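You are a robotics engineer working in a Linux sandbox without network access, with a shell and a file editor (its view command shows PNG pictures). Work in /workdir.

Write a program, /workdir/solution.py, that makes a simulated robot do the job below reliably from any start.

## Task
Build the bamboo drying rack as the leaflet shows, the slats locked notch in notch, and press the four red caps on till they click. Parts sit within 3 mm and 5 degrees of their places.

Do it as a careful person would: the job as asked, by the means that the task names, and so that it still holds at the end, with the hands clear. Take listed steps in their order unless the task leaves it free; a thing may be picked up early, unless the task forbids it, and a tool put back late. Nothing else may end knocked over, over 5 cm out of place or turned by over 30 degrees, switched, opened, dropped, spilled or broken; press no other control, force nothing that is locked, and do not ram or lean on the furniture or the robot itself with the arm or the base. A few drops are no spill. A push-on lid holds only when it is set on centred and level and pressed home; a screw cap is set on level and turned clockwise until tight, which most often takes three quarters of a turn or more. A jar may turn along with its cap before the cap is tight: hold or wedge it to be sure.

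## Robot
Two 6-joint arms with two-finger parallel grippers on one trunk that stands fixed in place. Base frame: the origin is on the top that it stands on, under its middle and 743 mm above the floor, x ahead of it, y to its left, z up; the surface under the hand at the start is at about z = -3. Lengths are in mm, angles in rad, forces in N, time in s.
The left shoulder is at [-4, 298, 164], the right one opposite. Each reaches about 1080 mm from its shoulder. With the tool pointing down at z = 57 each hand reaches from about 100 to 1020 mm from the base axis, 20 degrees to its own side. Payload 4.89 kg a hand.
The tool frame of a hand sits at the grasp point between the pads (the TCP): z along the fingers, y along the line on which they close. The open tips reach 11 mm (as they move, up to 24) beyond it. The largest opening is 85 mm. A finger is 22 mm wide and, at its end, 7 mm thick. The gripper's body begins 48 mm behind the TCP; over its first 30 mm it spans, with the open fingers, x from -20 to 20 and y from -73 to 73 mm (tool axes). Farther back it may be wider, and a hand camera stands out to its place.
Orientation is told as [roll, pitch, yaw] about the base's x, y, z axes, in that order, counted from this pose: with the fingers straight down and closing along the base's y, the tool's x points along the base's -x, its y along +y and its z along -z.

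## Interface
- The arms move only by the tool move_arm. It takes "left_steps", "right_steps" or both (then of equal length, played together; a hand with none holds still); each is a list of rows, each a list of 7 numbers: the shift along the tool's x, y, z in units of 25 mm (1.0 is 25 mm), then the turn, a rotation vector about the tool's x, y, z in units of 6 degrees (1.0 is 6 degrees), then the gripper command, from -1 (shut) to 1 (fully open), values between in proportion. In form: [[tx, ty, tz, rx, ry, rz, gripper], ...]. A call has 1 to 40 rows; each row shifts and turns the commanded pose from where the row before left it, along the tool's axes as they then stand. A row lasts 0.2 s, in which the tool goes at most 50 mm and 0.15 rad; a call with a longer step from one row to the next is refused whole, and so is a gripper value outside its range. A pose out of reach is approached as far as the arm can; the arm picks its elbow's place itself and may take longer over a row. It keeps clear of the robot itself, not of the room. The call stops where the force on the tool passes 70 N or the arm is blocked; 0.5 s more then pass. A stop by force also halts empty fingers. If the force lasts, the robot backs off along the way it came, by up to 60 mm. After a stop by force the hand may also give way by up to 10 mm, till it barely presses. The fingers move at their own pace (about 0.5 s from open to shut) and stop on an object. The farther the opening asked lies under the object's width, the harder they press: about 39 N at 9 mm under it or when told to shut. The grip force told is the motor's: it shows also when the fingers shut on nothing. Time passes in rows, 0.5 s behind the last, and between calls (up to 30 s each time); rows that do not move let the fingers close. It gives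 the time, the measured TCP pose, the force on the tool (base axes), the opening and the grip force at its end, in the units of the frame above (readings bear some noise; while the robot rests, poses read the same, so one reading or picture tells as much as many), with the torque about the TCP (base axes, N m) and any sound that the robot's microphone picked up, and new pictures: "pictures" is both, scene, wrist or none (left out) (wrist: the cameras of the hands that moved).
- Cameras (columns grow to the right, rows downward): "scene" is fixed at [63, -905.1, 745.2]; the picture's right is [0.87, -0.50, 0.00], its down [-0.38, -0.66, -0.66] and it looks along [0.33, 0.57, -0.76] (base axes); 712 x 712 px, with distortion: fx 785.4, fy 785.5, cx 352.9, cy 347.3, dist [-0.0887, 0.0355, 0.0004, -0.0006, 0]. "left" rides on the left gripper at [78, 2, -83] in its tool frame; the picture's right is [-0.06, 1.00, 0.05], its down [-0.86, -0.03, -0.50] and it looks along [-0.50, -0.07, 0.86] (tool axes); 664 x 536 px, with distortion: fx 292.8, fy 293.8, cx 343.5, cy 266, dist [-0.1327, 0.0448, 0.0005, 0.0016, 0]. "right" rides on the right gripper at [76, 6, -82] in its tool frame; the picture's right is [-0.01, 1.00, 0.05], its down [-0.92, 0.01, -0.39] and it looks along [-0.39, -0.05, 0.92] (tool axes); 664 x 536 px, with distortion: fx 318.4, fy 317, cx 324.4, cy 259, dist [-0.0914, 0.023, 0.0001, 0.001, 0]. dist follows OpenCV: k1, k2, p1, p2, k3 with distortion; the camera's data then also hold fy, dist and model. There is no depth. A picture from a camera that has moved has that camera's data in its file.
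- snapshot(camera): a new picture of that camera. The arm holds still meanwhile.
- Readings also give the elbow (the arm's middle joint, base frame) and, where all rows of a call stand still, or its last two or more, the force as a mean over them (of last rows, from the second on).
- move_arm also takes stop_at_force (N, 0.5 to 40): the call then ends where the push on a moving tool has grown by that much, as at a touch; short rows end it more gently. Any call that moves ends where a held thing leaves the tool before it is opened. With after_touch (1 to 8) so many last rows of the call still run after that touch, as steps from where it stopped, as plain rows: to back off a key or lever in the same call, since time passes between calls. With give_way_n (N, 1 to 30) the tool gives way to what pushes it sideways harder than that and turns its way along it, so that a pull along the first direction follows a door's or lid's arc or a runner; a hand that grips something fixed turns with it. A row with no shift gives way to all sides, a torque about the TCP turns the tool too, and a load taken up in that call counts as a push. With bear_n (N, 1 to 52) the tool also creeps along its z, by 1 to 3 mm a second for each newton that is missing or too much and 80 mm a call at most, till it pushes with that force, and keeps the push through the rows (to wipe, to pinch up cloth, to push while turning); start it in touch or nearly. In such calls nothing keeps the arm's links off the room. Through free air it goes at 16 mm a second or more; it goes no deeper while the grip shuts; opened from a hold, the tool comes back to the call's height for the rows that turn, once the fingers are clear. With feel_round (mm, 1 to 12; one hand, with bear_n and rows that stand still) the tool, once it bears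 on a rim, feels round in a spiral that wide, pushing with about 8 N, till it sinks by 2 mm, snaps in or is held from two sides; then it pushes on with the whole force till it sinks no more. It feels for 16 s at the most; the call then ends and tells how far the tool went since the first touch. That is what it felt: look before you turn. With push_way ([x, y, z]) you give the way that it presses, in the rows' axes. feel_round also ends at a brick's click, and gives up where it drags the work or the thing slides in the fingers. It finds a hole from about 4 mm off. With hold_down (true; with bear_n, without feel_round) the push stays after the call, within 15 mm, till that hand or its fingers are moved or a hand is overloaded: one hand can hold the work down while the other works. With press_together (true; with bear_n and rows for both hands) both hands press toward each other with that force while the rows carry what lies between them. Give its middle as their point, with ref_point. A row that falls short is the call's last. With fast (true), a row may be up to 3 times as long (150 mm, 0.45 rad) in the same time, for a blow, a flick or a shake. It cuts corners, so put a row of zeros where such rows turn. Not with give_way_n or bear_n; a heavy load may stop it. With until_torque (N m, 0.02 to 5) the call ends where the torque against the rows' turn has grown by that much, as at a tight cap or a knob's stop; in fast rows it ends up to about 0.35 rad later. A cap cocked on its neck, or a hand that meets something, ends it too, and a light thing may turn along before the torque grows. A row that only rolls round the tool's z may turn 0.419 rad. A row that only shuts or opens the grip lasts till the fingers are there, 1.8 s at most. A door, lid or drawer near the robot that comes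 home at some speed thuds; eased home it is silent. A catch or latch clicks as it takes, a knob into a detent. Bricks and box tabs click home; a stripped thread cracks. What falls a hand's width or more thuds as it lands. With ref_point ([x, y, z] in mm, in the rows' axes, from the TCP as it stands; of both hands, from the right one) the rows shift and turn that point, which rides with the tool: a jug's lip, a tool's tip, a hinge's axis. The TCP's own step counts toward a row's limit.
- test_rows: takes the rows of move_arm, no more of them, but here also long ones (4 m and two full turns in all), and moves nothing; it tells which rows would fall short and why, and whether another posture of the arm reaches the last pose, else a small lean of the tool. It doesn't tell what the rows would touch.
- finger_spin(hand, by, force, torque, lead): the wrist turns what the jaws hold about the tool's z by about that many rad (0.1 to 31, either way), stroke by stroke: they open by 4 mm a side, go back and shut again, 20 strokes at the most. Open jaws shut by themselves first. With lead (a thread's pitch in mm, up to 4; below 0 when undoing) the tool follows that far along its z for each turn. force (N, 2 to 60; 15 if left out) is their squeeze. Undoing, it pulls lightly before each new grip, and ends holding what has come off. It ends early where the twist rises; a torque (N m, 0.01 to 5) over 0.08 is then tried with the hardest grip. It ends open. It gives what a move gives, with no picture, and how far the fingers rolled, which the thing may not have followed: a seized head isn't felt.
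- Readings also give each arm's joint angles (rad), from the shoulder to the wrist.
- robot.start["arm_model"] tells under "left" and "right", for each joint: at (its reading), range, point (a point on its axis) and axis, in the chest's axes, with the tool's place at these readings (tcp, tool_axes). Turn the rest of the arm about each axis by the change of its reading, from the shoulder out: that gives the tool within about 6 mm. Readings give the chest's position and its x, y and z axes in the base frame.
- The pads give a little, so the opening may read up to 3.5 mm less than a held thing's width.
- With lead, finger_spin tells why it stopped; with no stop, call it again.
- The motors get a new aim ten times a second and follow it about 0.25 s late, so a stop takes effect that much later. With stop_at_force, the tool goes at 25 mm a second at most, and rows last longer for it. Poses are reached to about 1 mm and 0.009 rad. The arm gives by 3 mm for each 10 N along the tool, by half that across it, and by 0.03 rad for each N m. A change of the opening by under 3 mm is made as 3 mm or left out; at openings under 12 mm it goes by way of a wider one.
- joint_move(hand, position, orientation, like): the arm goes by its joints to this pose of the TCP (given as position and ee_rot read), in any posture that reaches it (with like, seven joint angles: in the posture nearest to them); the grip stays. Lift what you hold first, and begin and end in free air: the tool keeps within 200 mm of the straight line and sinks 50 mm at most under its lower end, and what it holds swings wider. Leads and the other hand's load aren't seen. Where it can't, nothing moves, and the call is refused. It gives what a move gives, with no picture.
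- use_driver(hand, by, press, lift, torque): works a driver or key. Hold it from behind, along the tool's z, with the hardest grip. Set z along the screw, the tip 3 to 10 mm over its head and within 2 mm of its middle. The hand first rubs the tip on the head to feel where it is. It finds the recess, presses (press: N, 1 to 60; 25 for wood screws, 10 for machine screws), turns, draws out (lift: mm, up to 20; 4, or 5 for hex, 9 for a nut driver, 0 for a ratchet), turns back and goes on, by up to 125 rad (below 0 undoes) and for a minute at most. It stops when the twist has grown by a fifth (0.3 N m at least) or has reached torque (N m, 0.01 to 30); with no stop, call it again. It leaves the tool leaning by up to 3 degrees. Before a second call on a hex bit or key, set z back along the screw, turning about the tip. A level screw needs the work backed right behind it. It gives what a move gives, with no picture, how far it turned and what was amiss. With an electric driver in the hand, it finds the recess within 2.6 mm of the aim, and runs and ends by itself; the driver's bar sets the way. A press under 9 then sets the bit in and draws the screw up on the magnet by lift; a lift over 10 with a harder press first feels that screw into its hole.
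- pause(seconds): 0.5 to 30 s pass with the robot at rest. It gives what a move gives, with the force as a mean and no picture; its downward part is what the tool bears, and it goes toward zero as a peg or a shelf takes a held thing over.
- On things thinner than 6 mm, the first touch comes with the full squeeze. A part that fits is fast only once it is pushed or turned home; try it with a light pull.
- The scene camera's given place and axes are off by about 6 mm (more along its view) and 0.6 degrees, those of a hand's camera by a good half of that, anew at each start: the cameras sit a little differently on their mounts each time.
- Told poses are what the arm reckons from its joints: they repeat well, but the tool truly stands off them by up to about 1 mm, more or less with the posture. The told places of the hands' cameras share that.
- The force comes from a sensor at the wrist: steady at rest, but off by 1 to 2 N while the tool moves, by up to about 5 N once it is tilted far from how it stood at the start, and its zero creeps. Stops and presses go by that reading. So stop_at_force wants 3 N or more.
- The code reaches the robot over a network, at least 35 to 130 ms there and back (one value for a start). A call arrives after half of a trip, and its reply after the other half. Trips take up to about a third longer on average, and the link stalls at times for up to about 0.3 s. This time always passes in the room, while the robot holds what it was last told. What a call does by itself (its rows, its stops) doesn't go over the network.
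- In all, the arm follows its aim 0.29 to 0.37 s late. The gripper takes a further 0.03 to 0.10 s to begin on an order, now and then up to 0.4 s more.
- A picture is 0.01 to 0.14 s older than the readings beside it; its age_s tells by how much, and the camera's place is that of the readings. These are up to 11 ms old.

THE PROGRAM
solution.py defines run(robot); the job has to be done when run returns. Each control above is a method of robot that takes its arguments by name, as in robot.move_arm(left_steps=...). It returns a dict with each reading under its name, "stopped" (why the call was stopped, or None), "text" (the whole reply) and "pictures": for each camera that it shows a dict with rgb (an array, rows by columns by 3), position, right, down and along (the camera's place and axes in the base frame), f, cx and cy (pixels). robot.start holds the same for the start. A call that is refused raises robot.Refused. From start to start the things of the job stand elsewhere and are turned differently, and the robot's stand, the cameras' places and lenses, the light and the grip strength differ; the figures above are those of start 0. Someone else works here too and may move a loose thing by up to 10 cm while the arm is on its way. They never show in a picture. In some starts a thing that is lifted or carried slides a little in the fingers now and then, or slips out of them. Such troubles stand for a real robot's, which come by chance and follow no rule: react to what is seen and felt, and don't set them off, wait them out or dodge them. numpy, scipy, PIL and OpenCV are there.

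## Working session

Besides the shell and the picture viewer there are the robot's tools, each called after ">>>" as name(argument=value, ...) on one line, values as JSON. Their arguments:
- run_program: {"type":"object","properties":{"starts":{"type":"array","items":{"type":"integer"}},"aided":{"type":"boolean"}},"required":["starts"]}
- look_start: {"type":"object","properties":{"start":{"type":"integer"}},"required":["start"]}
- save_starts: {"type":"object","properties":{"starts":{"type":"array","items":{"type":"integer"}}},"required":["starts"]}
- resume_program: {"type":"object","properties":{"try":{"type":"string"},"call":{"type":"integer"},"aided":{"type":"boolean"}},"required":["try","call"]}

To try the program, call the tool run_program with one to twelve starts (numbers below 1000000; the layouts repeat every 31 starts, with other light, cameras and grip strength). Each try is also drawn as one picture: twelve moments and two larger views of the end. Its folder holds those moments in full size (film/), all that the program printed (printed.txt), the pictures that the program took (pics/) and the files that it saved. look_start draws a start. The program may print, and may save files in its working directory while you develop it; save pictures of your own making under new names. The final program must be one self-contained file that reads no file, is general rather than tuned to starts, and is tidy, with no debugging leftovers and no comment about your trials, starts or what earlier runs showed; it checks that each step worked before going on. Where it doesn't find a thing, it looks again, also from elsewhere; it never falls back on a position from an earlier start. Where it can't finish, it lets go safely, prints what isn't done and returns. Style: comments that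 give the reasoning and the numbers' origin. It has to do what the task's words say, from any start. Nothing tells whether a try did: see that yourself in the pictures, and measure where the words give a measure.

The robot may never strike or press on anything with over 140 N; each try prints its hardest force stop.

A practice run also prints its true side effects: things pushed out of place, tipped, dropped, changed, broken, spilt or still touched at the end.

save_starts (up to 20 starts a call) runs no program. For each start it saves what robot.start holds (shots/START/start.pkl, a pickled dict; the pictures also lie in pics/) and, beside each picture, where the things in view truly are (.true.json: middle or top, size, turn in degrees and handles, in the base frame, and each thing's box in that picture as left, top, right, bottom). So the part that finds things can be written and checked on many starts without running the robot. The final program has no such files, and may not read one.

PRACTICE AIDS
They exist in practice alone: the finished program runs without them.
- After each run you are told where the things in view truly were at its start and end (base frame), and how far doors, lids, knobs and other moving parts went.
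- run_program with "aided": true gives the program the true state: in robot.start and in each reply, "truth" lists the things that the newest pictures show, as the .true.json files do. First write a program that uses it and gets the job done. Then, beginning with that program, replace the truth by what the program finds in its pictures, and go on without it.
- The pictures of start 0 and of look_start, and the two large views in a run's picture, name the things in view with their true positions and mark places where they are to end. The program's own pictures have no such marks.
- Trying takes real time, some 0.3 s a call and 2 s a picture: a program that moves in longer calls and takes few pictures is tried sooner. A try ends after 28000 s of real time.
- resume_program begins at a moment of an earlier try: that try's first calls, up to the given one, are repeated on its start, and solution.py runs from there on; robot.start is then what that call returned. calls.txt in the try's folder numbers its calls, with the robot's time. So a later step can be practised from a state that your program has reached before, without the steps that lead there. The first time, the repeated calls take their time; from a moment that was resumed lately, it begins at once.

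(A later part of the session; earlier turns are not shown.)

```bash
cd /workdir && cat $(ls -d runs/*_start0 | tail -1)/plan.txt
```

```text
0 (433, -695, 8) r r r r r r r r r r [cap [ 456. -182.] right x0 lean0 yaw6 gap305 r461 f14.6 spot=False] r r r
1 (223, -541, -7) r r r [long [ 205. -275.] right x10 lean25 yaw-6 gap63 r288 f46.1 spot=True] r(g24) [short [ 234. -367.] right x33 lean14 yaw-1 gap22 r274 f18.0 spot=True] [short [ 240. -411.] right x70 lean5 yaw-6 gap9 r271 f5.5 spot=True] [short [ 391. -452.] right x-68 lean0 yaw0 gap12 r264 f298.3 spot=True] r l l l l l
2 (295, -495, -3.0) r r r r(g17) r [short [ 304. -326.] right x15 lean0 yaw-2 gap48 r276 f69.9 spot=True] [FAIL short [ 355. -427.] spot=True] [FAIL short [ 318. -481.] spot=True] l l r l r l
3 (307, -536, -1) r r(f2.5) r r r r [short [ 240. -398.] right x35 lean14 yaw-9 gap58 r276 f17.4 spot=True] [short [ 283. -451.] right x-48 lean25 yaw-4 gap32 r279 f309.2 spot=True] l l l l r l
4 (413, -648, 7.0) r r r [long [ 340. -337.] right x0 lean0 yaw9 gap219 r292 f54.5 spot=True] r r r [FAIL short [ 540. -555.] spot=True] r l l l r r
5 (458, -635, 10.0) r r r r r r r r l l l l r r
6 (329, -541, 1.0) r l l r(g22) r r r r l [rail [ 356. -397.] right x0 lean0 yaw-5 gap67 r296 f275.4 spot=True] l l l l
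7 None r(f2.9) r r r r r r r r l r r r r
8 (366, -551, 0.0) r r r r r r [short [ 284. -385.] right x30 lean5 yaw-7 gap98 r276 f88.4 spot=True] [FAIL short [ 408. -500.] spot=True] l l l l l l
9 (400, -506, 5.0) r r r r r(g24) r r r l l l l l r
10 (426, -585, 8.0) r r r r r r r r l l l l r l
11 (321, -581, -1.0) r r r r r r [short [ 284. -424.] right x31 lean5 yaw-3 gap80 r276 f49.7 spot=True] [short [ 338. -506.] right x-78 lean20 yaw-4 gap23 r294 f341.4 spot=True] l l l l l r
12 (444, -606, 8.0) r r r r r r r [short [ 566. -469.] right x-17 lean-10 yaw21 gap28 r455 f307.0 spot=True] l l r l l r
13 (286, -688, -1) r r [long [ 233. -293.] right x8 lean20 yaw-4 gap210 r289 f4.8 spot=True] [long [ 291. -332.] right x4 lean10 yaw-6 gap191 r289 f7.8 spot=True] r r(f3.0) r [short [ 151. -612.] right x8 lean20 yaw-9 gap27 r274 f335.4 spot=True] r l r r r r
14 (316, -689, 2) r r r [long [ 305. -348.] right x2 lean5 yaw0 gap204 r277 f6.2 spot=True] r r [short [ 244. -400.] right x-8 lean-20 yaw13 gap190 r275 f120.2 spot=True] [short [ 326. -627.] right x-58 lean0 yaw-3 gap25 r291 f347.6 spot=True] r l r r r
15 (204, -554, -11.0) r r [long [ 267. -283.] right x4 lean10 yaw-9 gap75 r283 f4.3 spot=True] [long [ 294. -320.] right x-2 lean-5 yaw-7 gap57 r274 f28.7 spot=True] r [short [ 227. -365.] right x90 lean5 yaw-12 gap23 r277 f26.1 spot=True] [short [ 265. -432.] right x18 lean10 yaw-9 gap9 r265 f14.3 spot=True] [short [ 336. -495.] right x-69 lean10 yaw-15 gap11 r258 f295.5 spot=True] l l l r l r
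16 (421, -620, 6.0) r(f2.0) r r r r r r(f1.2) r l l l r r r
17 (384, -541, 8.0) r r [long [288. 305.] right x24 lean14 yaw9 gap498 r802 f45.2 spot=True] [long [ 450. -456.] right x-114 lean-5 yaw14 gap12 r267 f47.3 spot=True] r r [short [ 264. -340.] right x18 lean10 yaw10 gap144 r278 f64.8 spot=True] [short [ 472. -401.] right x-27 lean0 yaw9 gap24 r384 f137.0 spot=True] l r l l l l
18 None r r r [long [ 253. -269.] right x4 lean10 yaw1 gapinf r283 f11.3 spot=True] r r r r l l l l l l
19 (412, -565, 9.0) r r r r r r r(g21) [short [ 417. -492.] right x-72 lean0 yaw13 gap27 r299 f344.4 spot=True] l r r l l r
20 (433, -468, 11) r r r r r r r(g15) r l l l l l l
21 (434, -534, 9.0) r r r [long [ 329. -318.] right x0 lean0 yaw6 gap168 r287 f22.8 spot=True] r r r(g19) r l [rail [184. 232.] right x59 lean0 yaw-177 gap448 r680 f25.0 spot=True] l l l r
22 None r r r r r r r r l [rail [277. 328.] left x4 lean10 yaw3 gapinf r277 f103.5 spot=True] l l l l
23 None r r r [long [ 212. -529.] right x11 lean29 yaw14 gapinf r291 f54.9 spot=True] l r r r l r r r r r
24 (325, -510, 5) r r l r(f1.7) [short [239. 292.] left x6 lean14 yaw4 gapinf r276 f13.7 spot=True] [short [288. 338.] left x-17 lean-5 yaw2 gapinf r278 f72.2 spot=True] [short [ 248. -292.] right x32 lean5 yaw11 gap93 r277 f6.0 spot=True] [short [ 293. -319.] right x2 lean5 yaw10 gap83 r276 f6.7 spot=True] r(g17) [rail [ 363. -406.] right x0 lean0 yaw0 gap25 r303 f313.2 spot=True] l l l l
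25 (358, -551, 2.0) l r r r r r r [short [ 350. -490.] right x39 lean-5 yaw-2 gap16 r280 f151.6 spot=True] r(f2.6) r r l l l
26 (279, -558, -5.0) r(f1.9) r [long [ 275. -276.] right x2 lean5 yaw-4 gap105 r277 f17.1 spot=True] [long [ 210. -320.] right x10 lean25 yaw-3 gap74 r278 f5.3 spot=True] r [short [ 223. -356.] right x24 lean20 yaw0 gap64 r276 f15.0 spot=True] [short [ 294. -407.] right x4 lean10 yaw-6 gap51 r279 f55.4 spot=True] [short [ 254. -492.] right x-66 lean35 yaw-2 gap17 r276 f290.6 spot=True] l l l l l r
27 (439, -468, 11) r r r r r(f1.9) r r r(g23) r l l l l l
28 (268, -616, -7.0) r r(f1.4) [long [ 299. -303.] right x-2 lean-5 yaw-9 gap135 r285 f19.0 spot=True] [long [ 312. -354.] right x2 lean5 yaw-6 gap111 r282 f12.8 spot=True] [short [ 298. -395.] right x18 lean5 yaw-10 gap97 r277 f18.3 spot=True] [short [ 286. -444.] right x47 lean0 yaw-6 gap87 r275 f21.9 spot=True] [short [ 276. -496.] right x47 lean0 yaw-5 gap47 r275 f42.8 spot=True] [FAIL short [ 236. -557.] spot=True] l l l l r r
29 (453, -594, 10.0) r r r r r r r r l l l l l r
30 (310, -523, -6.0) r r r r r r [short [ 266. -291.] right x18 lean5 yaw-3 gap88 r275 f113.3 spot=True] [short [ 388. -459.] right x-93 lean5 yaw-10 gap8 r258 f324.7 spot=True] r l l r r l
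```

```bash
cd /workdir && ls && cat build.sh && wc -l src/* && cat src/a_geometry.py
```

```text
build.sh
dev
pics
runs
shots
solution.py
src
src_v1
start0
v
#!/bin/bash
cd /workdir
if [ "$1" = final ]; then for f in src/[a-y]_*.py; do grep -v '#DEV' $f; echo; echo; done | sed -e :a -e '/^\n*$/{$d;N;ba' -e '}' > solution.py
else for f in src/[a-z]_*.py; do cat $f; echo; echo; done > solution.py; fi
python3 -c "import ast;ast.parse(open('solution.py').read())" && wc -l solution.py
  199 src/a_geometry.py
  391 src/b_vision.py
  199 src/c_arm.py
  505 src/d_job.py
   33 src/z_dev.py
 1327 total
import itertools

import cv2
import numpy as np
from scipy.spatial.transform import Rotation

# ------------------------------------------------------------------ poses
# A pose is a 4 x 4 matrix; lengths are in mm, angles in rad.

UP = np.array([0.0, 0.0, 1.0])


def shift(x=0.0, y=0.0, z=0.0):
    pose = np.eye(4)
    pose[:3, 3] = x, y, z
    return pose


def turn(x=0.0, y=0.0, z=0.0):
    pose = np.eye(4)
    pose[:3, :3] = cv2.Rodrigues(np.array([x, y, z], float))[0]
    return pose


def turn_about(point, x=0.0, y=0.0, z=0.0):
    return shift(*point) @ turn(x, y, z) @ shift(*np.negative(point))


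def inverse(pose):
    return np.linalg.inv(pose)


def apply(pose, points):
    return np.asarray(points, float) @ pose[:3, :3].T + pose[:3, 3]


def rotvec(pose):
    return Rotation.from_matrix(pose[:3, :3]).as_rotvec()


def heading(pose):
    return np.arctan2(pose[1, 0], pose[0, 0])


def wrap(angle):
    return (angle + np.pi) % (2 * np.pi) - np.pi


def norm(vectors):
    return np.linalg.norm(vectors, axis=-1)


def flat(x, y, z, yaw):
    return shift(x, y, z) @ turn(z=yaw)


def corners(low, high):
    return np.array(list(itertools.product(*zip(low, high))), float)


DOWN = np.diag([-1.0, 1.0, -1.0, 1.0])  # the tool's axes at roll = pitch = yaw = 0


def tip_reach(opening):
    """How far the finger tips stand beyond the TCP: they swing on an arc, 11 mm open, 24 shut."""
    return np.sqrt(57.5 ** 2 - (opening / 2 - 5.7) ** 2) - 33.4


# ------------------------------------------------------------------ the kit
# Sizes are those of a kit whose frame is 280 x 220 mm, measured on close pictures of the
# parts. A kit differs from it by one common factor, which the program measures.
# A part's origin is the middle of its underside; its x runs along its length.

SIZE = {"frame": (280, 220, 56), "long": (269, 12, 16), "short": (209, 12, 16),
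        "rail": (280, 20, 12), "cap": (18, 18, 16)}
LONG_SEATS = (-60, -20, 20, 60)  # y of the pockets in the frame's short sides
SHORT_SEATS = (-75, -25, 25, 75)  # x of the pockets in its long sides
PEG_X, PEG_Y = 122, 100
SEAT_Z = {"long": 12, "short": 18, "rail": 34, "cap": 46}  # a seated part's underside
MOUTH_Z = {"long": 28, "short": 34, "rail": 56, "cap": 56}  # where it first meets its seat
NOTCH = 6.7  # half the width of a notch or pocket, to the middle of its chamfer


def teeth(half_length, notches):
    """The stretches of a bar that are left between its notches."""
    cuts = [-half_length] + [n + side * NOTCH for n in notches for side in (-1, 1)] + [half_length]
    return list(zip(cuts[::2], cuts[1::2]))


def boxes_of(kind):
    """A part as a union of boxes, each a lower and an upper corner."""
    if kind == "frame":
        half = [[(-140, 90, 0), (140, 110, 18)], [(-140, 105, 0), (140, 110, 34)],
                [(120, -90, 0), (140, 90, 12)], [(135, -90, 0), (140, 90, 28)]]
        half += [[(a, 90, 0), (b, 105, 34)] for a, b in teeth(140, SHORT_SEATS)]
        half += [[(120, a, 0), (135, b, 28)] for a, b in teeth(90, LONG_SEATS)]
        half = np.array(half, float)
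        return np.sort(np.concatenate([half, half * [-1, -1, 1]]), axis=1)
    x, y, z = np.array(SIZE[kind]) / [2, 2, 1]
    if kind == "long":
        return np.array([[(-x, -y, 0), (x, y, 11)]]
                        + [[(a, -y, 11), (b, y, z)] for a, b in teeth(x, SHORT_SEATS)])
    if kind == "short":
        return np.array([[(-x, -y, 5), (x, y, z)]]
                        + [[(a, -y, 0), (b, y, 5)] for a, b in teeth(x, LONG_SEATS)])
    return np.array([[(-x, -y, 0), (x, y, z)]])


def within(boxes, points):
    return ((points[:, None] > boxes[:, 0]) & (points[:, None] < boxes[:, 1])).all(2).any(1)


def ring(radius, z, count=24):
    angles = np.arange(count) * 2 * np.pi / count
    return np.c_[radius * np.cos(angles), radius * np.sin(angles), np.full(count, z)]


def edges_of(kind):
    """Points on the part's convex edges, each with the normals of the two faces that meet there."""
    boxes, axes, found = boxes_of(kind), np.eye(3), []
    for index, box in enumerate(boxes):
        for along, i, j in itertools.product(range(3), (0, 1), (0, 1)):
            u, v = (along + 1) % 3, (along + 2) % 3
            first, second = axes[u] * (2 * i - 1), axes[v] * (2 * j - 1)
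            low, high = box[:, along]
            points = np.zeros((int(np.sqrt(high - low) * 1.3 + (high - low) / 12), 3))
            points[:, along] = np.linspace(low + 2.05, high - 2.05, len(points))
            points[:, u], points[:, v] = box[i, u], box[j, v]
            bare = ~within(boxes[:index], points - 0.1 * (first + second))
            if kind != "frame" and along == 1:  # a notch's lips are bevelled, so they show no one edge
                bare &= abs(points[:, 0]) == SIZE[kind][0] / 2
            for probe in (first - second, second - first, first + second):
                bare &= ~within(boxes, points + 0.1 * probe)
            found += [(point, first, second) for point in points[bare]]
    if kind == "rail":
        for x, spoke in itertools.product((-PEG_X, PEG_X), ring(1, 0, 12)):
            found.append((spoke * HOLE_RADIUS + [x, 0, SIZE[kind][2]], UP, -spoke))
    return np.array(found).transpose(1, 0, 2)


HOLE_RADIUS = 4.2
BOXES = {kind: boxes_of(kind) for kind in SIZE}
EDGES = {kind: edges_of(kind) for kind in SIZE}
CAP_SKIN = np.concatenate([ring(7.7, 0), ring(8.7, 1.5), ring(8.7, 13.8), ring(6.8, 16)])  # a bevelled drum


class Body:
    """A part of the kit, or the frame, at a pose."""

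    def __init__(self, kind, pose, scale):
        self.kind, self.pose, self.scale = kind, pose, scale
        self.match = 0.0  # the share of its edges in view that the last fit found
        self.spread = np.full(6, np.inf)  # that fit's uncertainty, in the body's own axes

    @property
    def size(self):
        return np.array(SIZE[self.kind]) * self.scale

    @property
    def middle(self):
        return apply(self.pose, [0, 0, self.size[2] / 2])

    @property
    def ends(self):
        length, _, height = self.size
        return apply(self.pose, [[-length / 2, 0, height / 2], [length / 2, 0, height / 2]])

    def at(self, pose):
        return Body(self.kind, pose, self.scale)

    def place(self, points):
        return apply(self.pose, np.asarray(points) * self.scale)

    def hulls(self):
        if self.kind == "cap":
            return [self.place(CAP_SKIN)]
        hulls = [corners(*box) for box in BOXES[self.kind]]
        if self.kind == "frame":
            hulls += [corners((x - 4, y - 4, 34), (x + 4, y + 4, 56))
                      for x in (-PEG_X, PEG_X) for y in (-PEG_Y, PEG_Y)]
        return [self.place(hull) for hull in hulls]

    def hides(self, eye, points):
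        """Which points this body hides from the eye (the slab test of rays against boxes)."""
        local = inverse(self.pose)
        eye, points = apply(local, eye) / self.scale, apply(local, points) / self.scale
        boxes = BOXES[self.kind] + np.array([[0.15], [-0.15]])  # so that no edge hides itself
        reach = (boxes - eye)[None] / (points - eye + 1e-9)[:, None, None]
        enter, leave = reach.min(2).max(2), reach.max(2).min(2)
        return ((enter < leave) & (enter < 1) & (leave > 0)).any(1)

    def gap(self, points):
        """The least distance of these points from this body."""
        local, boxes = apply(inverse(self.pose), points)[:, None], BOXES[self.kind] * self.scale
        return norm(local - local.clip(boxes[:, 0], boxes[:, 1])).min()

    def overlaps(self, other):
        """Does the other's middle lie in this body's footprint, so that they can't both be there?"""
        return bool((abs(apply(inverse(self.pose), other.middle)[:2]) < self.size[:2] / 2 + [6, 5]).all())
```

```bash
cd /workdir && cat src/b_vision.py
```

```text
# ------------------------------------------------------------------ pictures

def ramp(values, zero, one):
    return np.clip((values - zero) / (one - zero), 0, 1)


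def hand_hulls(opening):
    """The gripper as convex pieces in the tool's frame: its palm, and per side a pad, the finger
    behind it and two links."""
    y, z = opening / 2, tip_reach(opening)
    side = [corners((-11, y, z - 38), (11, y + 7.5, z)),
            np.r_[corners((-8, y + 3, z - 19), (8, y + 12, z - 8)),
                  corners((-14, y + 1, z - 52), (14, y + 16, z - 38))],
            np.r_[corners((-19.5, y + 2, z - 50), (19.5, y + 13, z - 39)),
                  corners((-19.5, 8, -76), (19.5, 19, -72))],
            np.r_[corners((-14, y + 8, z - 52), (14, y + 16, z - 39)),
                  corners((-14, 30, -85), (14, 70, 2 * z - 98))]]
    return side + [hull * [1, -1, 1] for hull in side] + [corners((-37, -35, -72), (37, 35, -59))]


class Picture:
    """A hand camera's picture, freed of lens distortion, with its colours told from the table's."""

    BORDER = 50  # px added all round, to keep what the undistortion pushes outward

    def __init__(self, data, hand, tool, opening, mount_error, grey=None):
        self.hand, self.tool = hand, tool
        self.told = np.eye(4)
        self.told[:3] = np.c_[data["right"], data["down"], data["along"], data["position"]]
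        self.told[:3, :3] = Rotation.from_matrix(self.told[:3, :3]).as_matrix()
        self.pose = self.told @ mount_error
        self.focal = np.array([data["f"], data.get("fy", data["f"])])
        self.centre = np.array([data["cx"], data["cy"]]) + self.BORDER
        lens, pinhole = np.diag([*self.focal, 1]), np.diag([*self.focal, 1])
        lens[:2, 2], pinhole[:2, 2] = self.centre - self.BORDER, self.centre
        raw = np.asarray(data["rgb"], np.float32)
        rows, columns = raw.shape[:2]
        u, v = cv2.initUndistortRectifyMap(
            lens, np.array(data.get("dist", np.zeros(5)), float), None, pinhole,
            (columns + 2 * self.BORDER, rows + 2 * self.BORDER), cv2.CV_32FC1)
        self.rgb = cv2.remap(raw, u, v, cv2.INTER_CUBIC, borderMode=cv2.BORDER_REPLICATE).clip(0, 255)
        self.clear = (u > 2) & (u < columns - 3) & (v > 2) & (v < rows - 3)
        self.clear &= ~self.cover([apply(tool, hull) for hull in hand_hulls(opening)], 3)

        # Logarithms of channel ratios stay the same in light and shade. The grey table's stand for
        # "no colour": they are the commonest in a camera's first view from high up, and are kept.
        soft = cv2.GaussianBlur(self.rgb, (0, 0), 0.8)
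        red, green, blue = np.log(soft + 8).transpose(2, 0, 1)
        chroma = np.dstack([red - green, (red + green) / 2 - blue])
        if grey is None:
            sample = chroma[self.clear][::11]
            grey = np.median(sample, axis=0)
            for radius in (0.2, 0.12, 0.08, 0.06, 0.06):
                gap = norm(sample - grey)
                grey = sample[gap <= max(radius, gap.min())].mean(0)
        self.grey = grey
        self.redness, self.yellowness = (chroma - self.grey).transpose(2, 0, 1).copy()
        self.glare = soft[..., :2].min(2) > 235  # pale slats in full light lose their colour
        # Brightness and two colour differences, for finding edges.
        self.channels = self.rgb @ np.float32([[0.3, 1.5, 0.6], [0.6, -1.5, 0.6], [0.1, 0, -1.2]])

    @property
    def eye(self):
        return self.pose[:3, 3]

    def project(self, points):
        local = (points - self.eye) @ self.pose[:3, :3]
        return local[..., :2] / np.maximum(local[..., 2:], 5) * self.focal + self.centre

    def cover(self, hulls, margin=0):
        """The pixels that these convex pieces cover."""
        mask = np.zeros(self.rgb.shape[:2], np.uint8)
        for hull in hulls:
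            cv2.fillConvexPoly(mask, cv2.convexHull(self.project(hull).round().astype(np.int32)), 1)
        return cv2.dilate(mask, np.ones((2 * margin + 1,) * 2, np.uint8)) > 0

    def likeness(self, kind):
        """0 to 1 for each pixel: has it this kind's colour? The limits lie between the kinds'
        rednesses: green -0.2 to -0.05, bare bamboo 0 to 0.2, rails 0.25 to 0.5, caps from 0.45 on.
        Rails and caps overlap, and are told apart by their shapes."""
        red, yellow = self.redness, self.yellowness
        if kind == "cap":
            return ramp(red, 0.32, 0.46)
        if kind == "rail":
            return ramp(red - 0.2 * np.maximum(yellow, 0), 0.07, 0.17)
        if kind == "short":
            return ramp(yellow, 0.15, 0.35) * ramp(red, 0.01, -0.05)
        bamboo = ramp(yellow, 0.08, 0.22) * ramp(red, -0.06, -0.01) * ramp(red, 0.32, 0.22)
        return np.maximum(bamboo, self.glare) if kind == "long" else bamboo

    @staticmethod
    def sample(image, pixels):
        pixels = np.float32(pixels)
        return cv2.remap(np.float32(image), pixels[..., 0], pixels[..., 1], cv2.INTER_LINEAR)


# ------------------------------------------------------------------ fitting a body to its edges

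def outline(body, picture, others):
    """The body's edge points in view, their outward normals in the picture, and which of them
    stand against the background (the rest have more of the body behind them)."""
    if body.kind == "cap":
        skin = body.place(CAP_SKIN)
        skin = skin[cv2.convexHull(np.float32(picture.project(skin)), returnPoints=False)[:, 0]]
        steps = np.roll(skin, -1, axis=0) - skin
        points = np.concatenate([skin + share * steps for share in (0.25, 0.75)])
        along, outward = np.tile(steps / norm(steps)[:, None], (2, 1)), points - body.middle
        outward /= norm(outward)[:, None]
        against = np.ones(len(points), bool)
    else:
        points, first, second = EDGES[body.kind]
        points, first, second = body.place(points), *(n @ body.pose[:3, :3].T for n in (first, second))
        sight = picture.eye - points
        facing = np.array([(normal * sight).sum(1) > 0 for normal in (first, second)])
        keep = facing.any(0)
        keep[keep] = ~body.hides(picture.eye, points[keep])
        points, along, outward = points[keep], np.cross(first, second)[keep], (first + second)[keep]
        behind = points + outward + (points - picture.eye) * 3
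        against = ~facing.all(0)[keep] & ~body.hides(picture.eye, behind + outward * 3)
    pixels = picture.project(points)
    normals = (picture.project(points + 0.1 * along) - pixels)[:, ::-1] * [1, -1]
    stretch = norm(normals) * 10 * norm(points - picture.eye) / picture.focal[0]
    normals /= norm(normals)[:, None] + 1e-12
    normals *= np.where(((picture.project(points + 0.1 * outward) - pixels) * normals).sum(1) < 0, -1, 1)[:, None]
    flanks = pixels[:, None] + normals[:, None] * np.array([[-2.5], [2.5]])
    keep = stretch > 0.3  # an edge seen end on has no direction
    if len(points):
        keep &= picture.sample(picture.clear, flanks).min(1) > 0.99
    for other in others:
        keep &= ~other.hides(picture.eye, points) & ~other.hides(picture.eye, points + 1.5 * outward)
    return points[keep], normals[keep], against[keep]


def find_edges(picture, pixels, normals, reach, likeness=None):
    """How far along its normal each edge truly lies (px), and whether one was found there.

    With a likeness map it is the place where the body's colour ends, which is coarse but can't be
    mistaken; without, it is the nearest sharp step in brightness or colour, to a tenth of a pixel."""
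    offsets = np.arange(-reach - 3, reach + 3.25, 0.5)
    line = pixels[:, None] + normals[:, None] * offsets[:, None]
    sideways = (normals[:, ::-1] * [1, -1])[:, None]
    image = picture.channels if likeness is None else likeness
    profile = sum(picture.sample(image, line + k * sideways) for k in (-2, -1, 0, 1, 2)) / 5
    if likeness is None:
        step = norm(profile[:, 7:-5] - profile[:, 5:-7] + 0.5 * (profile[:, 8:-4] - profile[:, 4:-8]))
        step /= profile[..., 0].mean(1, keepdims=True) + 25
        least = 0.06  # about three times the grain
    else:
        sums = np.cumsum(profile, axis=1)
        step = (sums[:, 5:-7] + sums[:, 6:-6] - sums[:, :-12] - sums[:, 11:-1]) / 5
        least = 0.25
    offsets = offsets[6:-6]
    step = step * (picture.sample(picture.clear, line[:, 6:-6]) > 0.99)
    peaks = (step[:, 1:-1] >= step[:, :-2]) & (step[:, 1:-1] > step[:, 2:])
    best = (step[:, 1:-1] * peaks / (1 + (offsets[1:-1] / reach) ** 2)).argmax(1) + 1
    rows = np.arange(len(best))
    before, here, after = (step[rows, best + k] for k in (-1, 0, 1))
    between = np.clip(0.5 * (after - before) / np.maximum(2 * here - before - after, 1e-6), -1, 1)
    return offsets[best] + 0.5 * between, peaks[rows, best - 1] & (here > least)


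def edge_equations(body, picture, others, reach, by_colour):
    """Edge points, the px that each moves per mm of its shift, the px it should move, and if found."""
    points, normals, against = outline(body, picture, others)
    if by_colour:
        points, normals = points[against], normals[against]
    if not len(points):
        return points, points, np.zeros(0), np.zeros(0, bool)
    pixels = picture.project(points)
    slopes = np.stack([((picture.project(points + 0.01 * axis) - pixels) * normals).sum(1) * 100
                       for axis in np.eye(3)], axis=1)
    likeness = picture.likeness(body.kind) if by_colour else None
    return points, slopes, *find_edges(picture, pixels, normals, reach, likeness)


def twist_slopes(pose, points, slopes):
    """The px that the points move per shift along, and turn about, the axes of a pose."""
    return np.c_[slopes @ pose[:3, :3], np.cross(points - pose[:3, 3], slopes) @ pose[:3, :3]]


def twist(six):
    return shift(*six[:3]) @ turn(*six[3:6])


def untwist(pose):
    return np.r_[pose[:3, 3], rotvec(pose)]


EDGE_NOISE = 1.0  # px; well over one point's scatter, since points along an edge err together


def solve(slopes, misses, found, reach, so_far, slack):
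    """One robust least-squares step, with each unknown tied to its first value by its slack."""
    step = np.zeros(len(slack))
    for width in reach * np.array([2, 1, 0.5, 0.3, 0.2, 0.2]):
        weights = found / (1 + ((misses - slopes @ step) / width) ** 2) ** 2 / EDGE_NOISE ** 2
        normal = slopes.T @ (slopes * weights[:, None]) + np.diag(slack ** -2.0)
        step = np.linalg.solve(normal, slopes.T @ (weights * misses) - so_far / slack ** 2)
    return step, np.sqrt(np.diag(np.linalg.inv(normal)))


def fit(body, pictures, slack, others=(), reach=8, riders=(), pivot=(0, 0, 0)):
    """The body moved onto its edges in the pictures, searching from `reach` px down to 2.

    The slack tells how far it may shift along its own axes and turn about its pivot. Others may
    hide it. Riders, whose poses are given in the body's axes, lend it their edges."""
    first, body, slack, pivot = body, body.at(body.pose), np.asarray(slack, float), shift(*pivot)
    rounds = [(r, True) for r in (40, 24, 16, 8, 8, 4) if r <= reach] + [(3, False), (2, False), (2, False)]
    for reach, by_colour in rounds:
        group = [body] + [rider.at(body.pose @ rider.pose) for rider in riders]
        equations = [edge_equations(member, picture, [*others, *(m for m in group if m is not member)], reach, by_colour)
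                     for picture in pictures for member in group]
        points, slopes, misses, found = (np.concatenate(column) for column in zip(*equations))
        slopes = twist_slopes(body.pose @ pivot, points, slopes)
        so_far = untwist(inverse(first.pose @ pivot) @ body.pose @ pivot)
        trust = 0.3 if by_colour else 1.0  # colour edges are the coarser ones
        step, spread = solve(slopes, misses, found * trust, reach, so_far, slack)
        body.pose = body.pose @ pivot @ twist(step) @ inverse(pivot)
    hits = found & (abs(misses - slopes @ step) < 1.0)
    body.match, body.spread = hits.sum() / max(len(hits), 20), spread
    return body


def calibrate(frame, pictures, mount_errors, height_slack):
    """Fit the frame's pose and size, and the cameras' true places on the hands, to several views.

    The slacks are the robot's stated errors: a camera is told about 3 mm and 0.35 degrees off, and
    the arm reckons its own pose up to 1 mm off, differently in each posture."""
    hands, first = sorted({picture.hand for picture in pictures}), frame
    frame, postures = frame.at(frame.pose), np.zeros((len(pictures), 6))
    mounts = np.array([untwist(mount_errors[hand]) for hand in hands])
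    slack = np.r_[30, 30, height_slack, 0.001, 0.001, 0.2, 0.05, [3, 3, 3, 0.007, 0.007, 0.007] * len(hands),
                  [0.4, 0.4, 0.4, 0.001, 0.001, 0.001] * len(pictures)]
    for reach, by_colour in ((16, True), (8, True), (6, True), (3, False), (3, False), (2, False), (2, False)):
        blocks = []
        for index, picture in enumerate(pictures):
            points, slopes, misses, found = edge_equations(frame, picture, (), reach, by_colour)
            block = np.zeros((len(points), len(slack)))
            block[:, :6] = twist_slopes(frame.pose, points, slopes)
            block[:, 6] = ((points - frame.pose[:3, 3]) * slopes).sum(1) / frame.scale
            for column in (7 + 6 * hands.index(picture.hand), 7 + 6 * (len(hands) + index)):
                block[:, column:column + 6] = -twist_slopes(picture.pose, points, slopes)
            blocks.append((block, misses, found))
        slopes, misses, found = (np.concatenate(column) for column in zip(*blocks))
        so_far = np.r_[untwist(inverse(first.pose) @ frame.pose), frame.scale - first.scale,
                       mounts.ravel(), postures.ravel()]
        step, spread = solve(slopes, misses, found, reach, so_far, slack)
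        frame.pose, frame.scale = frame.pose @ twist(step), frame.scale + step[6]
        mounts += step[7:].reshape(-1, 6)[:len(hands)]
        postures += step[7:].reshape(-1, 6)[len(hands):]
        for picture, posture in zip(pictures, postures):
            picture.pose = picture.told @ twist(mounts[hands.index(picture.hand)] + posture)
    frame.match = np.mean(found & (abs(misses - slopes @ step) < 1.0))
    frame.spread = spread[:6]
    frame.postures = postures  #DEV
    return frame, {hand: twist(mount) for hand, mount in zip(hands, mounts)}


# ------------------------------------------------------------------ finding bodies

CELL = 2.0  # mm; the grid of the top-down maps


def top_down(picture, image, centre, radius, z, yaw=0.0):
    """The image as seen from straight above on the plane z; index [i, j] runs along the turned x, y."""
    steps = np.arange(-int(radius / CELL), int(radius / CELL) + 1) * CELL
    plane = inverse(picture.pose) @ flat(*centre, z, yaw) @ shift(steps[0], steps[0])
    camera = np.diag([*picture.focal, 1])
    camera[:2, 2] = picture.centre
    homography = camera @ (plane[:3, [1, 0, 3]] * [CELL, CELL, 1])
    return cv2.warpPerspective(image, homography, (len(steps),) * 2,
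                               flags=cv2.INTER_LINEAR | cv2.WARP_INVERSE_MAP), steps


def patch_sum(view, length, width):
    """The sum of a top-down map over a rectangle round each cell, and the rectangle's cell count."""
    cells = [int(round((side / CELL - 1) / 2)) * 2 + 1 for side in (width, length)]
    return cv2.boxFilter(view, -1, cells, normalize=False, borderType=cv2.BORDER_CONSTANT), np.prod(cells)


def band_mean(view, outer, inner):
    """The mean of a top-down map between two rectangles round each cell."""
    (a, many), (b, few) = patch_sum(view, *outer), patch_sum(view, *inner)
    return (a - b) / (many - few)


def votes(picture, kind, known=()):
    """+1 where the picture shows this kind's colour, -1 where it doesn't, 0 where it can't tell."""
    open_view = picture.clear & ~picture.cover([hull for body in known for hull in body.hulls()], 1)
    return np.float32((2 * picture.likeness(kind) - 1) * open_view)


def find_frame(picture, table, scales, colours=("frame",), known=()):
    """The likeliest place of the frame, a ring of these colours with none just outside it, and its score."""
    image, best = np.max([votes(picture, kind, known) for kind in colours], axis=0), (-np.inf, None)
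    for yaw in np.radians(np.arange(0, 180, 3)):
        view, steps = top_down(picture, image, picture.eye[:2], 420, table + 25, yaw)
        for scale in scales:
            outer = np.array(SIZE["frame"][:2]) * scale
            score = band_mean(view, outer, outer - 40 * scale) - 0.5 * band_mean(view, outer + 24, outer + 4)
            i, j = np.unravel_index(score.argmax(), score.shape)
            if score[i, j] > best[0]:
                pose = flat(*picture.eye[:2], table, yaw) @ shift(steps[i], steps[j])
                best = score[i, j], Body("frame", pose, scale)
    return best


def surround_score(view, length, width, height):
    """Per cell: the vote over a part's footprint there, less half of that round it. The band round
    it leaves room for the part's side, which shows in a slanting view."""
    inside, cells = patch_sum(view, length, width)
    near = np.array([length, width]) + 0.6 * height
    return inside / cells - 0.5 * band_mean(view, near + 12, near)


def guesses(picture, kind, level, scale, known=()):
    """Places where a part of this kind may lie on the plane z = level, the likeliest first."""
    length, width, height = np.array(SIZE[kind]) * scale
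    image, along = votes(picture, kind, known), picture.pose[:3, 2]
    depth = picture.eye[2] - level
    centre = picture.eye[:2] + along[:2] / along[2] * depth
    if kind == "cap":
        length = width = 0.75 * width  # the square within its circle
    peaks = []
    for yaw in np.radians(np.arange(0, 1 if kind == "cap" else 180, 1.5)):
        view, steps = top_down(picture, image, centre, 0.9 * depth + 100, level + 0.65 * height, yaw)
        score = surround_score(view, length, width, height)
        if score.max() > 0.65:
            for i, j in np.argwhere((score > 0.65) & (score >= cv2.dilate(score, np.ones((9, 7), np.uint8)))):
                peaks.append((score[i, j], flat(*centre, level, yaw) @ shift(steps[i], steps[j])))
    found = []
    for score, pose in sorted(peaks, key=lambda peak: -peak[0]):
        body = Body(kind, pose, scale)
        body.score = score  #DEV
        if not any(other.overlaps(body) for other in found):
            found.append(body)
    return found


def colour_share(body, picture, others=()):
    """How much of the body's image has its colour, how much of a rim round it has, and how much
    of the body is in view."""
    skin = np.concatenate(body.hulls())
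    if (((skin - picture.eye) @ picture.pose[:3, 2]) < 20).all():
        return 0.0, 0.0, 0.0
    area = picture.cover(body.hulls())
    open_view = picture.clear & ~picture.cover([hull for other in others for hull in other.hulls()])
    rim = picture.cover(body.hulls(), 7) & ~picture.cover(body.hulls(), 3) & open_view
    likeness, seen = picture.likeness(body.kind), area & open_view
    if seen.sum() < 20 or not rim.any():
        return 0.0, 0.0, 0.0
    spine = picture.project(np.linspace(*body.ends, 21))
    return likeness[seen].mean(), likeness[rim].mean(), picture.sample(open_view, spine[None]).mean()


def shows(picture, part, others):
    """Does the picture show this part at this place, with its colour and with its edges?"""
    inside, rim, in_view = colour_share(part, picture, others)
    return (in_view > 0.4 and inside > 0.6 and rim < 0.6
            and fit(part, [picture], [1, 1, 0.3, 0.001, 0.001, 0.01], others, 3).match > 0.55)


SLOT_PITCH, POST_HALF_WIDTH, SHELF_DEPTH = 38.0, 20.0, 360.0  # the steel shelf, measured on pictures


def find_shelf(pictures, table):
    """The corner of the shelf beside the table, with x along its face; None if it isn't in view.

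    Its posts bear a row of dark slots. Along a plumb line through a post, and nowhere else, the
    brightness beats with their pitch and in the same phase in every picture."""
    xs, ys = np.arange(150, 1000, 3.0), np.arange(-900, -350, 4.0)
    zs = table + np.arange(48) * SLOT_PITCH / 8
    lines = np.stack(np.meshgrid(xs, ys, zs, indexing="ij"), axis=-1).reshape(len(xs), -1, 3)
    beats = []
    for picture in pictures:
        bright, clear = (picture.sample(image, picture.project(lines)).reshape(len(xs), len(ys), -1, 8)
                         for image in (np.log(picture.channels[..., 0] + 8), picture.clear))
        beat = (bright * np.exp(2j * np.pi * np.arange(8) / 8)).mean(-1) * (clear > 0.99).all(-1)
        beats.append(beat / np.maximum(abs(beat), 0.1))
    score = abs(np.mean(beats, axis=(0, 3)))
    # Slats lying side by side beat too, but not along one line only.
    narrow = score - np.minimum(np.roll(score, 5, axis=0), np.roll(score, -5, axis=0))
    posts = np.argwhere((score > 0.75) & (narrow > 0.5) & (score >= cv2.dilate(score, np.ones((31, 31), np.uint8))))
    if not len(posts):
        return None
    front = np.array([xs[posts[0, 0]], ys[posts[0, 1]]])
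    yaws = np.linspace(-0.25, 0.25, 51)
    rear = front + np.multiply.outer(SHELF_DEPTH + np.arange(-12, 13, 3), np.c_[np.cos(yaws), np.sin(yaws)])
    rear = Picture.sample(score, ((rear - [xs[0], ys[0]]) / [3, 4])[..., ::-1]).max(0)
    yaw = yaws[rear.argmax()] if rear.max() > 0.45 else 0.2  # unseen, it is taken to slant toward the table
    return flat(*front, 0, yaw) @ shift(x=-POST_HALF_WIDTH)
```

```bash
cd /workdir && cat src/c_arm.py src/z_dev.py
```

```text
# ------------------------------------------------------------------ the arms

OPEN = 85.0
ROW_SHIFT, ROW_TURN, MOST_ROWS = 25.0, np.radians(6), 40  # the units and the limit of move_arm
WRIST_OFFSET = 133.0  # the arm model puts the wrist this far to the side of the first joint
WRIST = (0, 0, -242)  # where the last two joints' axes meet, in the tool's frame
WRIST_ROOM = 250.0  # nearer to its own base than this, a low wrist meets the upper arm
LANE = 305.0  # x along which parts travel: half a rail (150) clear of the arms' bases (155)
SHELF_ROOM = 8.0  # the least gap to the shelf, whose place is known to about 5 mm
STILL = 3  # rows of 0.2 s in which the arm, some 0.35 s late, comes to rest


class Trouble(Exception):
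    """A step didn't work; the text says what was seen or felt."""


def upright(x, y, z, yaw):
    """A tool pose with the fingers straight down."""
    return flat(x, y, z, yaw) @ DOWN


def at_height(pose, z):
    return shift(z=z - pose[2, 3]) @ pose


class Arm:
    """One arm with its gripper and camera, moved by poses in the base frame."""

    def __init__(self, robot, hand):
        self.robot, self.hand, self.reply = robot, hand, robot.start
        self.side = 1 if hand == "left" else -1
        self.base = np.add(robot.start["arm_model"][hand]["point"][0], robot.start["chest position"])[:2]
        self.aim = self.tool  # the commanded pose, from which the next row counts
        self.asked = OPEN
        self.held = None  # the part in the fingers, in the tool's frame
        self.shelf = None  # the corner of the shelf that this arm has to clear
        self.clicked = False  # whether a snap has been heard since this was last cleared
        self.mount_error, self.grey = np.eye(4), None  # what is learnt about the camera
        self.mount = inverse(self.tool) @ self.picture().told  # the camera in the tool's frame

    def reading(self, name):
        return np.array(self.reply[f"{self.hand}_{name}"], float)

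    @property
    def tool(self):
        pose = shift(*self.reading("position"))
        pose[:3, :3] = Rotation.from_euler("xyz", self.reading("ee_rot")).as_matrix()
        return pose @ DOWN

    @property
    def opening(self):
        return float(self.reading("gripper_width").clip(0, OPEN))

    @property
    def load(self):
        """The held part in the base frame."""
        return self.held.at(self.tool @ self.held.pose)

    def picture(self):
        return Picture(self.reply["pictures"][self.hand], self.hand, self.tool, self.opening,
                       self.mount_error, self.grey)

    def easy_yaw(self, pose):
        """The yaw at which the last joint stands in the middle of its range, at this pose's place."""
        dx, dy = apply(pose, WRIST)[:2] - self.base
        return np.arctan2(dy, dx) + self.side * np.arcsin(min(1, WRIST_OFFSET / np.hypot(dx, dy)))

    def wrist_turn(self, pose):
        return wrap(heading(pose @ DOWN) - self.easy_yaw(pose))

    def yaw(self, pose):
        """A pose's yaw, counted so that going from one to another never passes the last joint's end."""
        return self.easy_yaw(pose) + self.wrist_turn(pose)

    def wrist_radius(self, pose):
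        return norm(apply(pose, WRIST)[:2] - self.base)

    def shelf_gap(self, pose):
        """How far the arm keeps off the shelf in this pose. Seen from above, the forearm, the three
        wrist joints, the knuckles and the camera are discs; the links' lengths are the arm model's."""
        if self.shelf is None:
            return np.inf
        ahead, left = turn(z=self.easy_yaw(pose))[:3, :2].T
        link = np.cross(pose[:3, 2], left)
        middle = apply(pose, WRIST) - 100 * link / norm(link)
        outer = middle + 127 * self.side * left
        discs = np.vstack([outer - np.outer((200, 150, 100, 50, 0), ahead), middle,
                           apply(pose, [WRIST, (0, 45, -70), (0, -45, -70), self.mount[:3, 3]])])
        along, off, _ = apply(inverse(self.shelf), discs).T
        return (np.hypot(np.minimum(along, 0), np.maximum(off, 0)) - (45, 45, 45, 45, 63, 50, 50, 30, 30, 35)).min()

    def path(self, start, goals, pace, turn_pace):
        """Poses along straight lines through the goals, at most so many mm and rad apart."""
        poses = [start]
        for goal in goals:
            start = poses[-1]
            yaws = self.yaw(start), self.yaw(goal)
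            leans = [turn(z=-yaw) @ turn(*rotvec(pose)) for yaw, pose in zip(yaws, (start, goal))]
            way, swing, lean = goal[:3, 3] - start[:3, 3], yaws[1] - yaws[0], rotvec(leans[0].T @ leans[1])
            count = int(np.ceil(max(norm(way) / pace, (abs(swing) + norm(lean)) / turn_pace) - 1e-6))
            poses += [shift(*start[:3, 3] + share * way) @ turn(z=yaws[0] + share * swing) @ leans[0] @ turn(*share * lean)
                      for share in np.arange(1, count + 1) / max(count, 1)]
        return poses

    def route(self, goal, load=np.eye(4), start=None):
        """Waypoints to a goal: up, along the lane and down. `load` is the carried part's pose in the tool.

        The lane runs as near the robot as its own body allows, which keeps hand and load off the
        leaflets at the back of the table."""
        start = self.aim if start is None else start
        z = max(start[2, 3], goal[2, 3])
        start, end = at_height(start, z), at_height(goal, z)
        if norm((end - start)[:2, 3]) < 130 and abs(self.yaw(end) - self.yaw(start)) < 0.5:
            return [start, end, goal]
        straight, bends = self.path(start, [end], 85, 0.42), []
        for pose, yaw in zip(straight, np.linspace(self.yaw(start), self.yaw(end), len(straight))):
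            choices = [shift(x=LANE - (pose @ load)[0, 3] + dx) @ pose for dx in sorted(range(-150, 151, 10), key=abs)]
            pose = max(choices, key=lambda choice: min(
                0, self.wrist_radius(choice) - WRIST_ROOM, self.shelf_gap(choice) - 3 * SHELF_ROOM))
            wrist_turn = yaw - self.easy_yaw(pose)
            bends.append(turn_about(pose[:3, 3], z=np.clip(wrist_turn, -2.9, 2.9) - wrist_turn) @ pose)
        return [start, *bends, end, goal]

    def rows(self, poses):
        units = np.repeat([ROW_SHIFT, ROW_TURN], 3)
        steps = [untwist(inverse(a) @ b) / units for a, b in zip(poses, poses[1:])]
        return {f"{self.hand}_steps": [[*step.tolist(), float(2 * self.asked / OPEN - 1)] for step in steps]}

    def can_follow(self, goals):
        """Does the way through these goals keep off the shelf and the robot, and stay in reach?"""
        if min(map(self.shelf_gap, self.path(goals[0], goals[1:], 25, 0.2))) < min(SHELF_ROOM, self.shelf_gap(self.aim) - 3):
            return False
        poses = self.path(self.aim, goals, 150, 0.8) + [goals[-1]]
        return "short" not in self.robot.test_rows(**self.rows(poses[:MOST_ROWS + 1]))["text"]

    def move(self, goals=(), pace=45.0, still=0, **options):
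        """Go through the goals at `pace` mm a row. Gives why the arm stopped early, if it did."""
        poses = self.path(self.aim, goals, pace, 0.14)
        poses += poses[-1:] * max(still, 2 - len(poses))
        pictures = options.pop("pictures", "none")
        while len(poses) > 1:
            now, poses = poses[:MOST_ROWS + 1], poses[MOST_ROWS:]
            try:
                self.reply = self.robot.move_arm(**self.rows(now), **options,
                                                 pictures="none" if len(poses) > 1 else pictures)
            except self.robot.Refused as refusal:
                raise Trouble(f"a move was refused: {refusal}") from refusal
            self.aim = now[-1]
            self.clicked |= any(word in str(self.reply.get("heard")) for word in ("snap", "click"))
            if self.reply["stopped"] or "bear_n" in options:
                self.aim = self.tool
                return self.reply["stopped"]
        return None

    def go(self, *goals, **options):
        """A move through free air, where any stop is trouble."""
        for _ in range(2):
            stopped = self.move(goals, **options)
            if stopped:
                raise Trouble(f"the {self.hand} arm stopped: {stopped}")
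            miss = untwist(inverse(self.tool) @ self.aim)
            if norm(miss[:3]) < 3 and norm(miss[3:]) < 0.03:
                return
            # After a touch or a press the commanded pose is known only roughly; free air shows it.
            goals, self.aim = [self.aim], self.tool
        raise Trouble(f"the {self.hand} arm fell short")

    def trim(self, goal):
        """Bring both ends of the held part to where the goal puts them, as far as the arm's 1 mm steps allow."""
        self.go(goal, pace=10, still=STILL)
        for _ in range(4):
            miss = apply(goal, self.held.ends) - self.load.ends
            say('   trim', (miss @ self.load.pose[:3, :2]).ravel())  #DEV
            if (abs(miss @ self.load.pose[:3, :2]) < (0.5, 0.8)).all():  # the play lengthwise, and across
                break
            lean = turn_about(self.load.middle, *0.7 * rotvec(goal @ inverse(self.tool)))
            self.go(shift(*0.8 * miss.mean(0)) @ lean @ self.aim, still=STILL)

    def look(self, *goals, **options):
        self.go(*goals, still=STILL, pictures="wrist", **options)
        picture = self.picture()
        if self.grey is None:
            self.grey = picture.grey
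        return picture

    def grip(self, opening):
        self.asked = float(np.clip(opening, 0, OPEN))
        self.move(still=STILL)

    def feel(self, goal, force, pace=1.0):
        """Creep to the goal unless something pushes back that hard. At 1 mm a row the arm's delay
        carries it on by under 2 mm, which adds about 5 N."""
        return self.move([goal], pace=pace, still=2, stop_at_force=force)

    def viewpoint(self, x, y, z, yaw, slant):
        """The tool pose that puts the camera at x, y, z, looking `slant` off the plumb line toward `yaw`."""
        along = self.mount[:3, 2]
        pose = turn(z=yaw) @ turn(y=np.arctan2(-along[0], along[2]) - slant) @ DOWN
        return shift(*np.array([x, y, z]) - (pose @ self.mount)[:3, 3]) @ pose
import pickle, time
MR = np.array([1, 1, 1, 1e3, 1e3, 1e3])
REC = []
def say(*things):
    def f(t):
        if isinstance(t, (float, np.floating)): return '%.2f' % t
        if isinstance(t, np.ndarray): return '[' + ' '.join('%.1f' % v for v in t.ravel()) + ']'
        if isinstance(t, tuple): return '(' + ' '.join(map(f, t)) + ')'
        return str(t)
    line = ' '.join(['#%d' % (REC[0].n if REC else 0), *map(f, things)])
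    if REC and REC[0].file: REC[0].lines.append(line)
    else: print(line)
def dump(picture, bodies):
    if REC: REC[0].put(('fit', getattr(picture, 'n', REC[0].n), picture.hand, picture.pose, [(b.kind, b.pose, b.scale) for b in bodies]))
class Recorder:
    def __init__(s, robot):
        s.robot, s.start, s.Refused, s.n = robot, robot.start, robot.Refused, 0
        REC[:] = [s]; s.lines = []; s.t0 = time.time(); s.file = None if type(robot).__name__ == 'Replay' else open('rec.pkl', 'wb'); s.put(('call', 0, 'start', {}, robot.start))
    def close(s):
        say('real time', time.time() - s.t0, 'cpu', time.process_time())
        if s.file: s.file.close(); open('say.txt', 'w').write('\n'.join(s.lines) + '\n')
    def put(s, x):
        if s.file: pickle.dump(x, s.file); s.file.flush()
    def __getattr__(s, name):
        def call(**k):
            r = getattr(s.robot, name)(**k); s.n += 1
            q = dict(r); q['pictures'] = {c: {a: b for a, b in p.items() if a != 'rgb'} for c, p in (r.get('pictures') or {}).items()}
            s.put(('call', s.n, name, k, q))
            if name != 'test_rows':
                extra = [l for l in r['text'].split('\n') if not l.startswith(('t:', 'left', 'right', 'chest', 'stops so')) and 'pics/' not in l]
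                if extra and not ('stop_at_force' in k and len(extra) == 1 and 'changed by as much' in extra[0]): say('   !', r.get('t'), extra)
            return r
        return call
```

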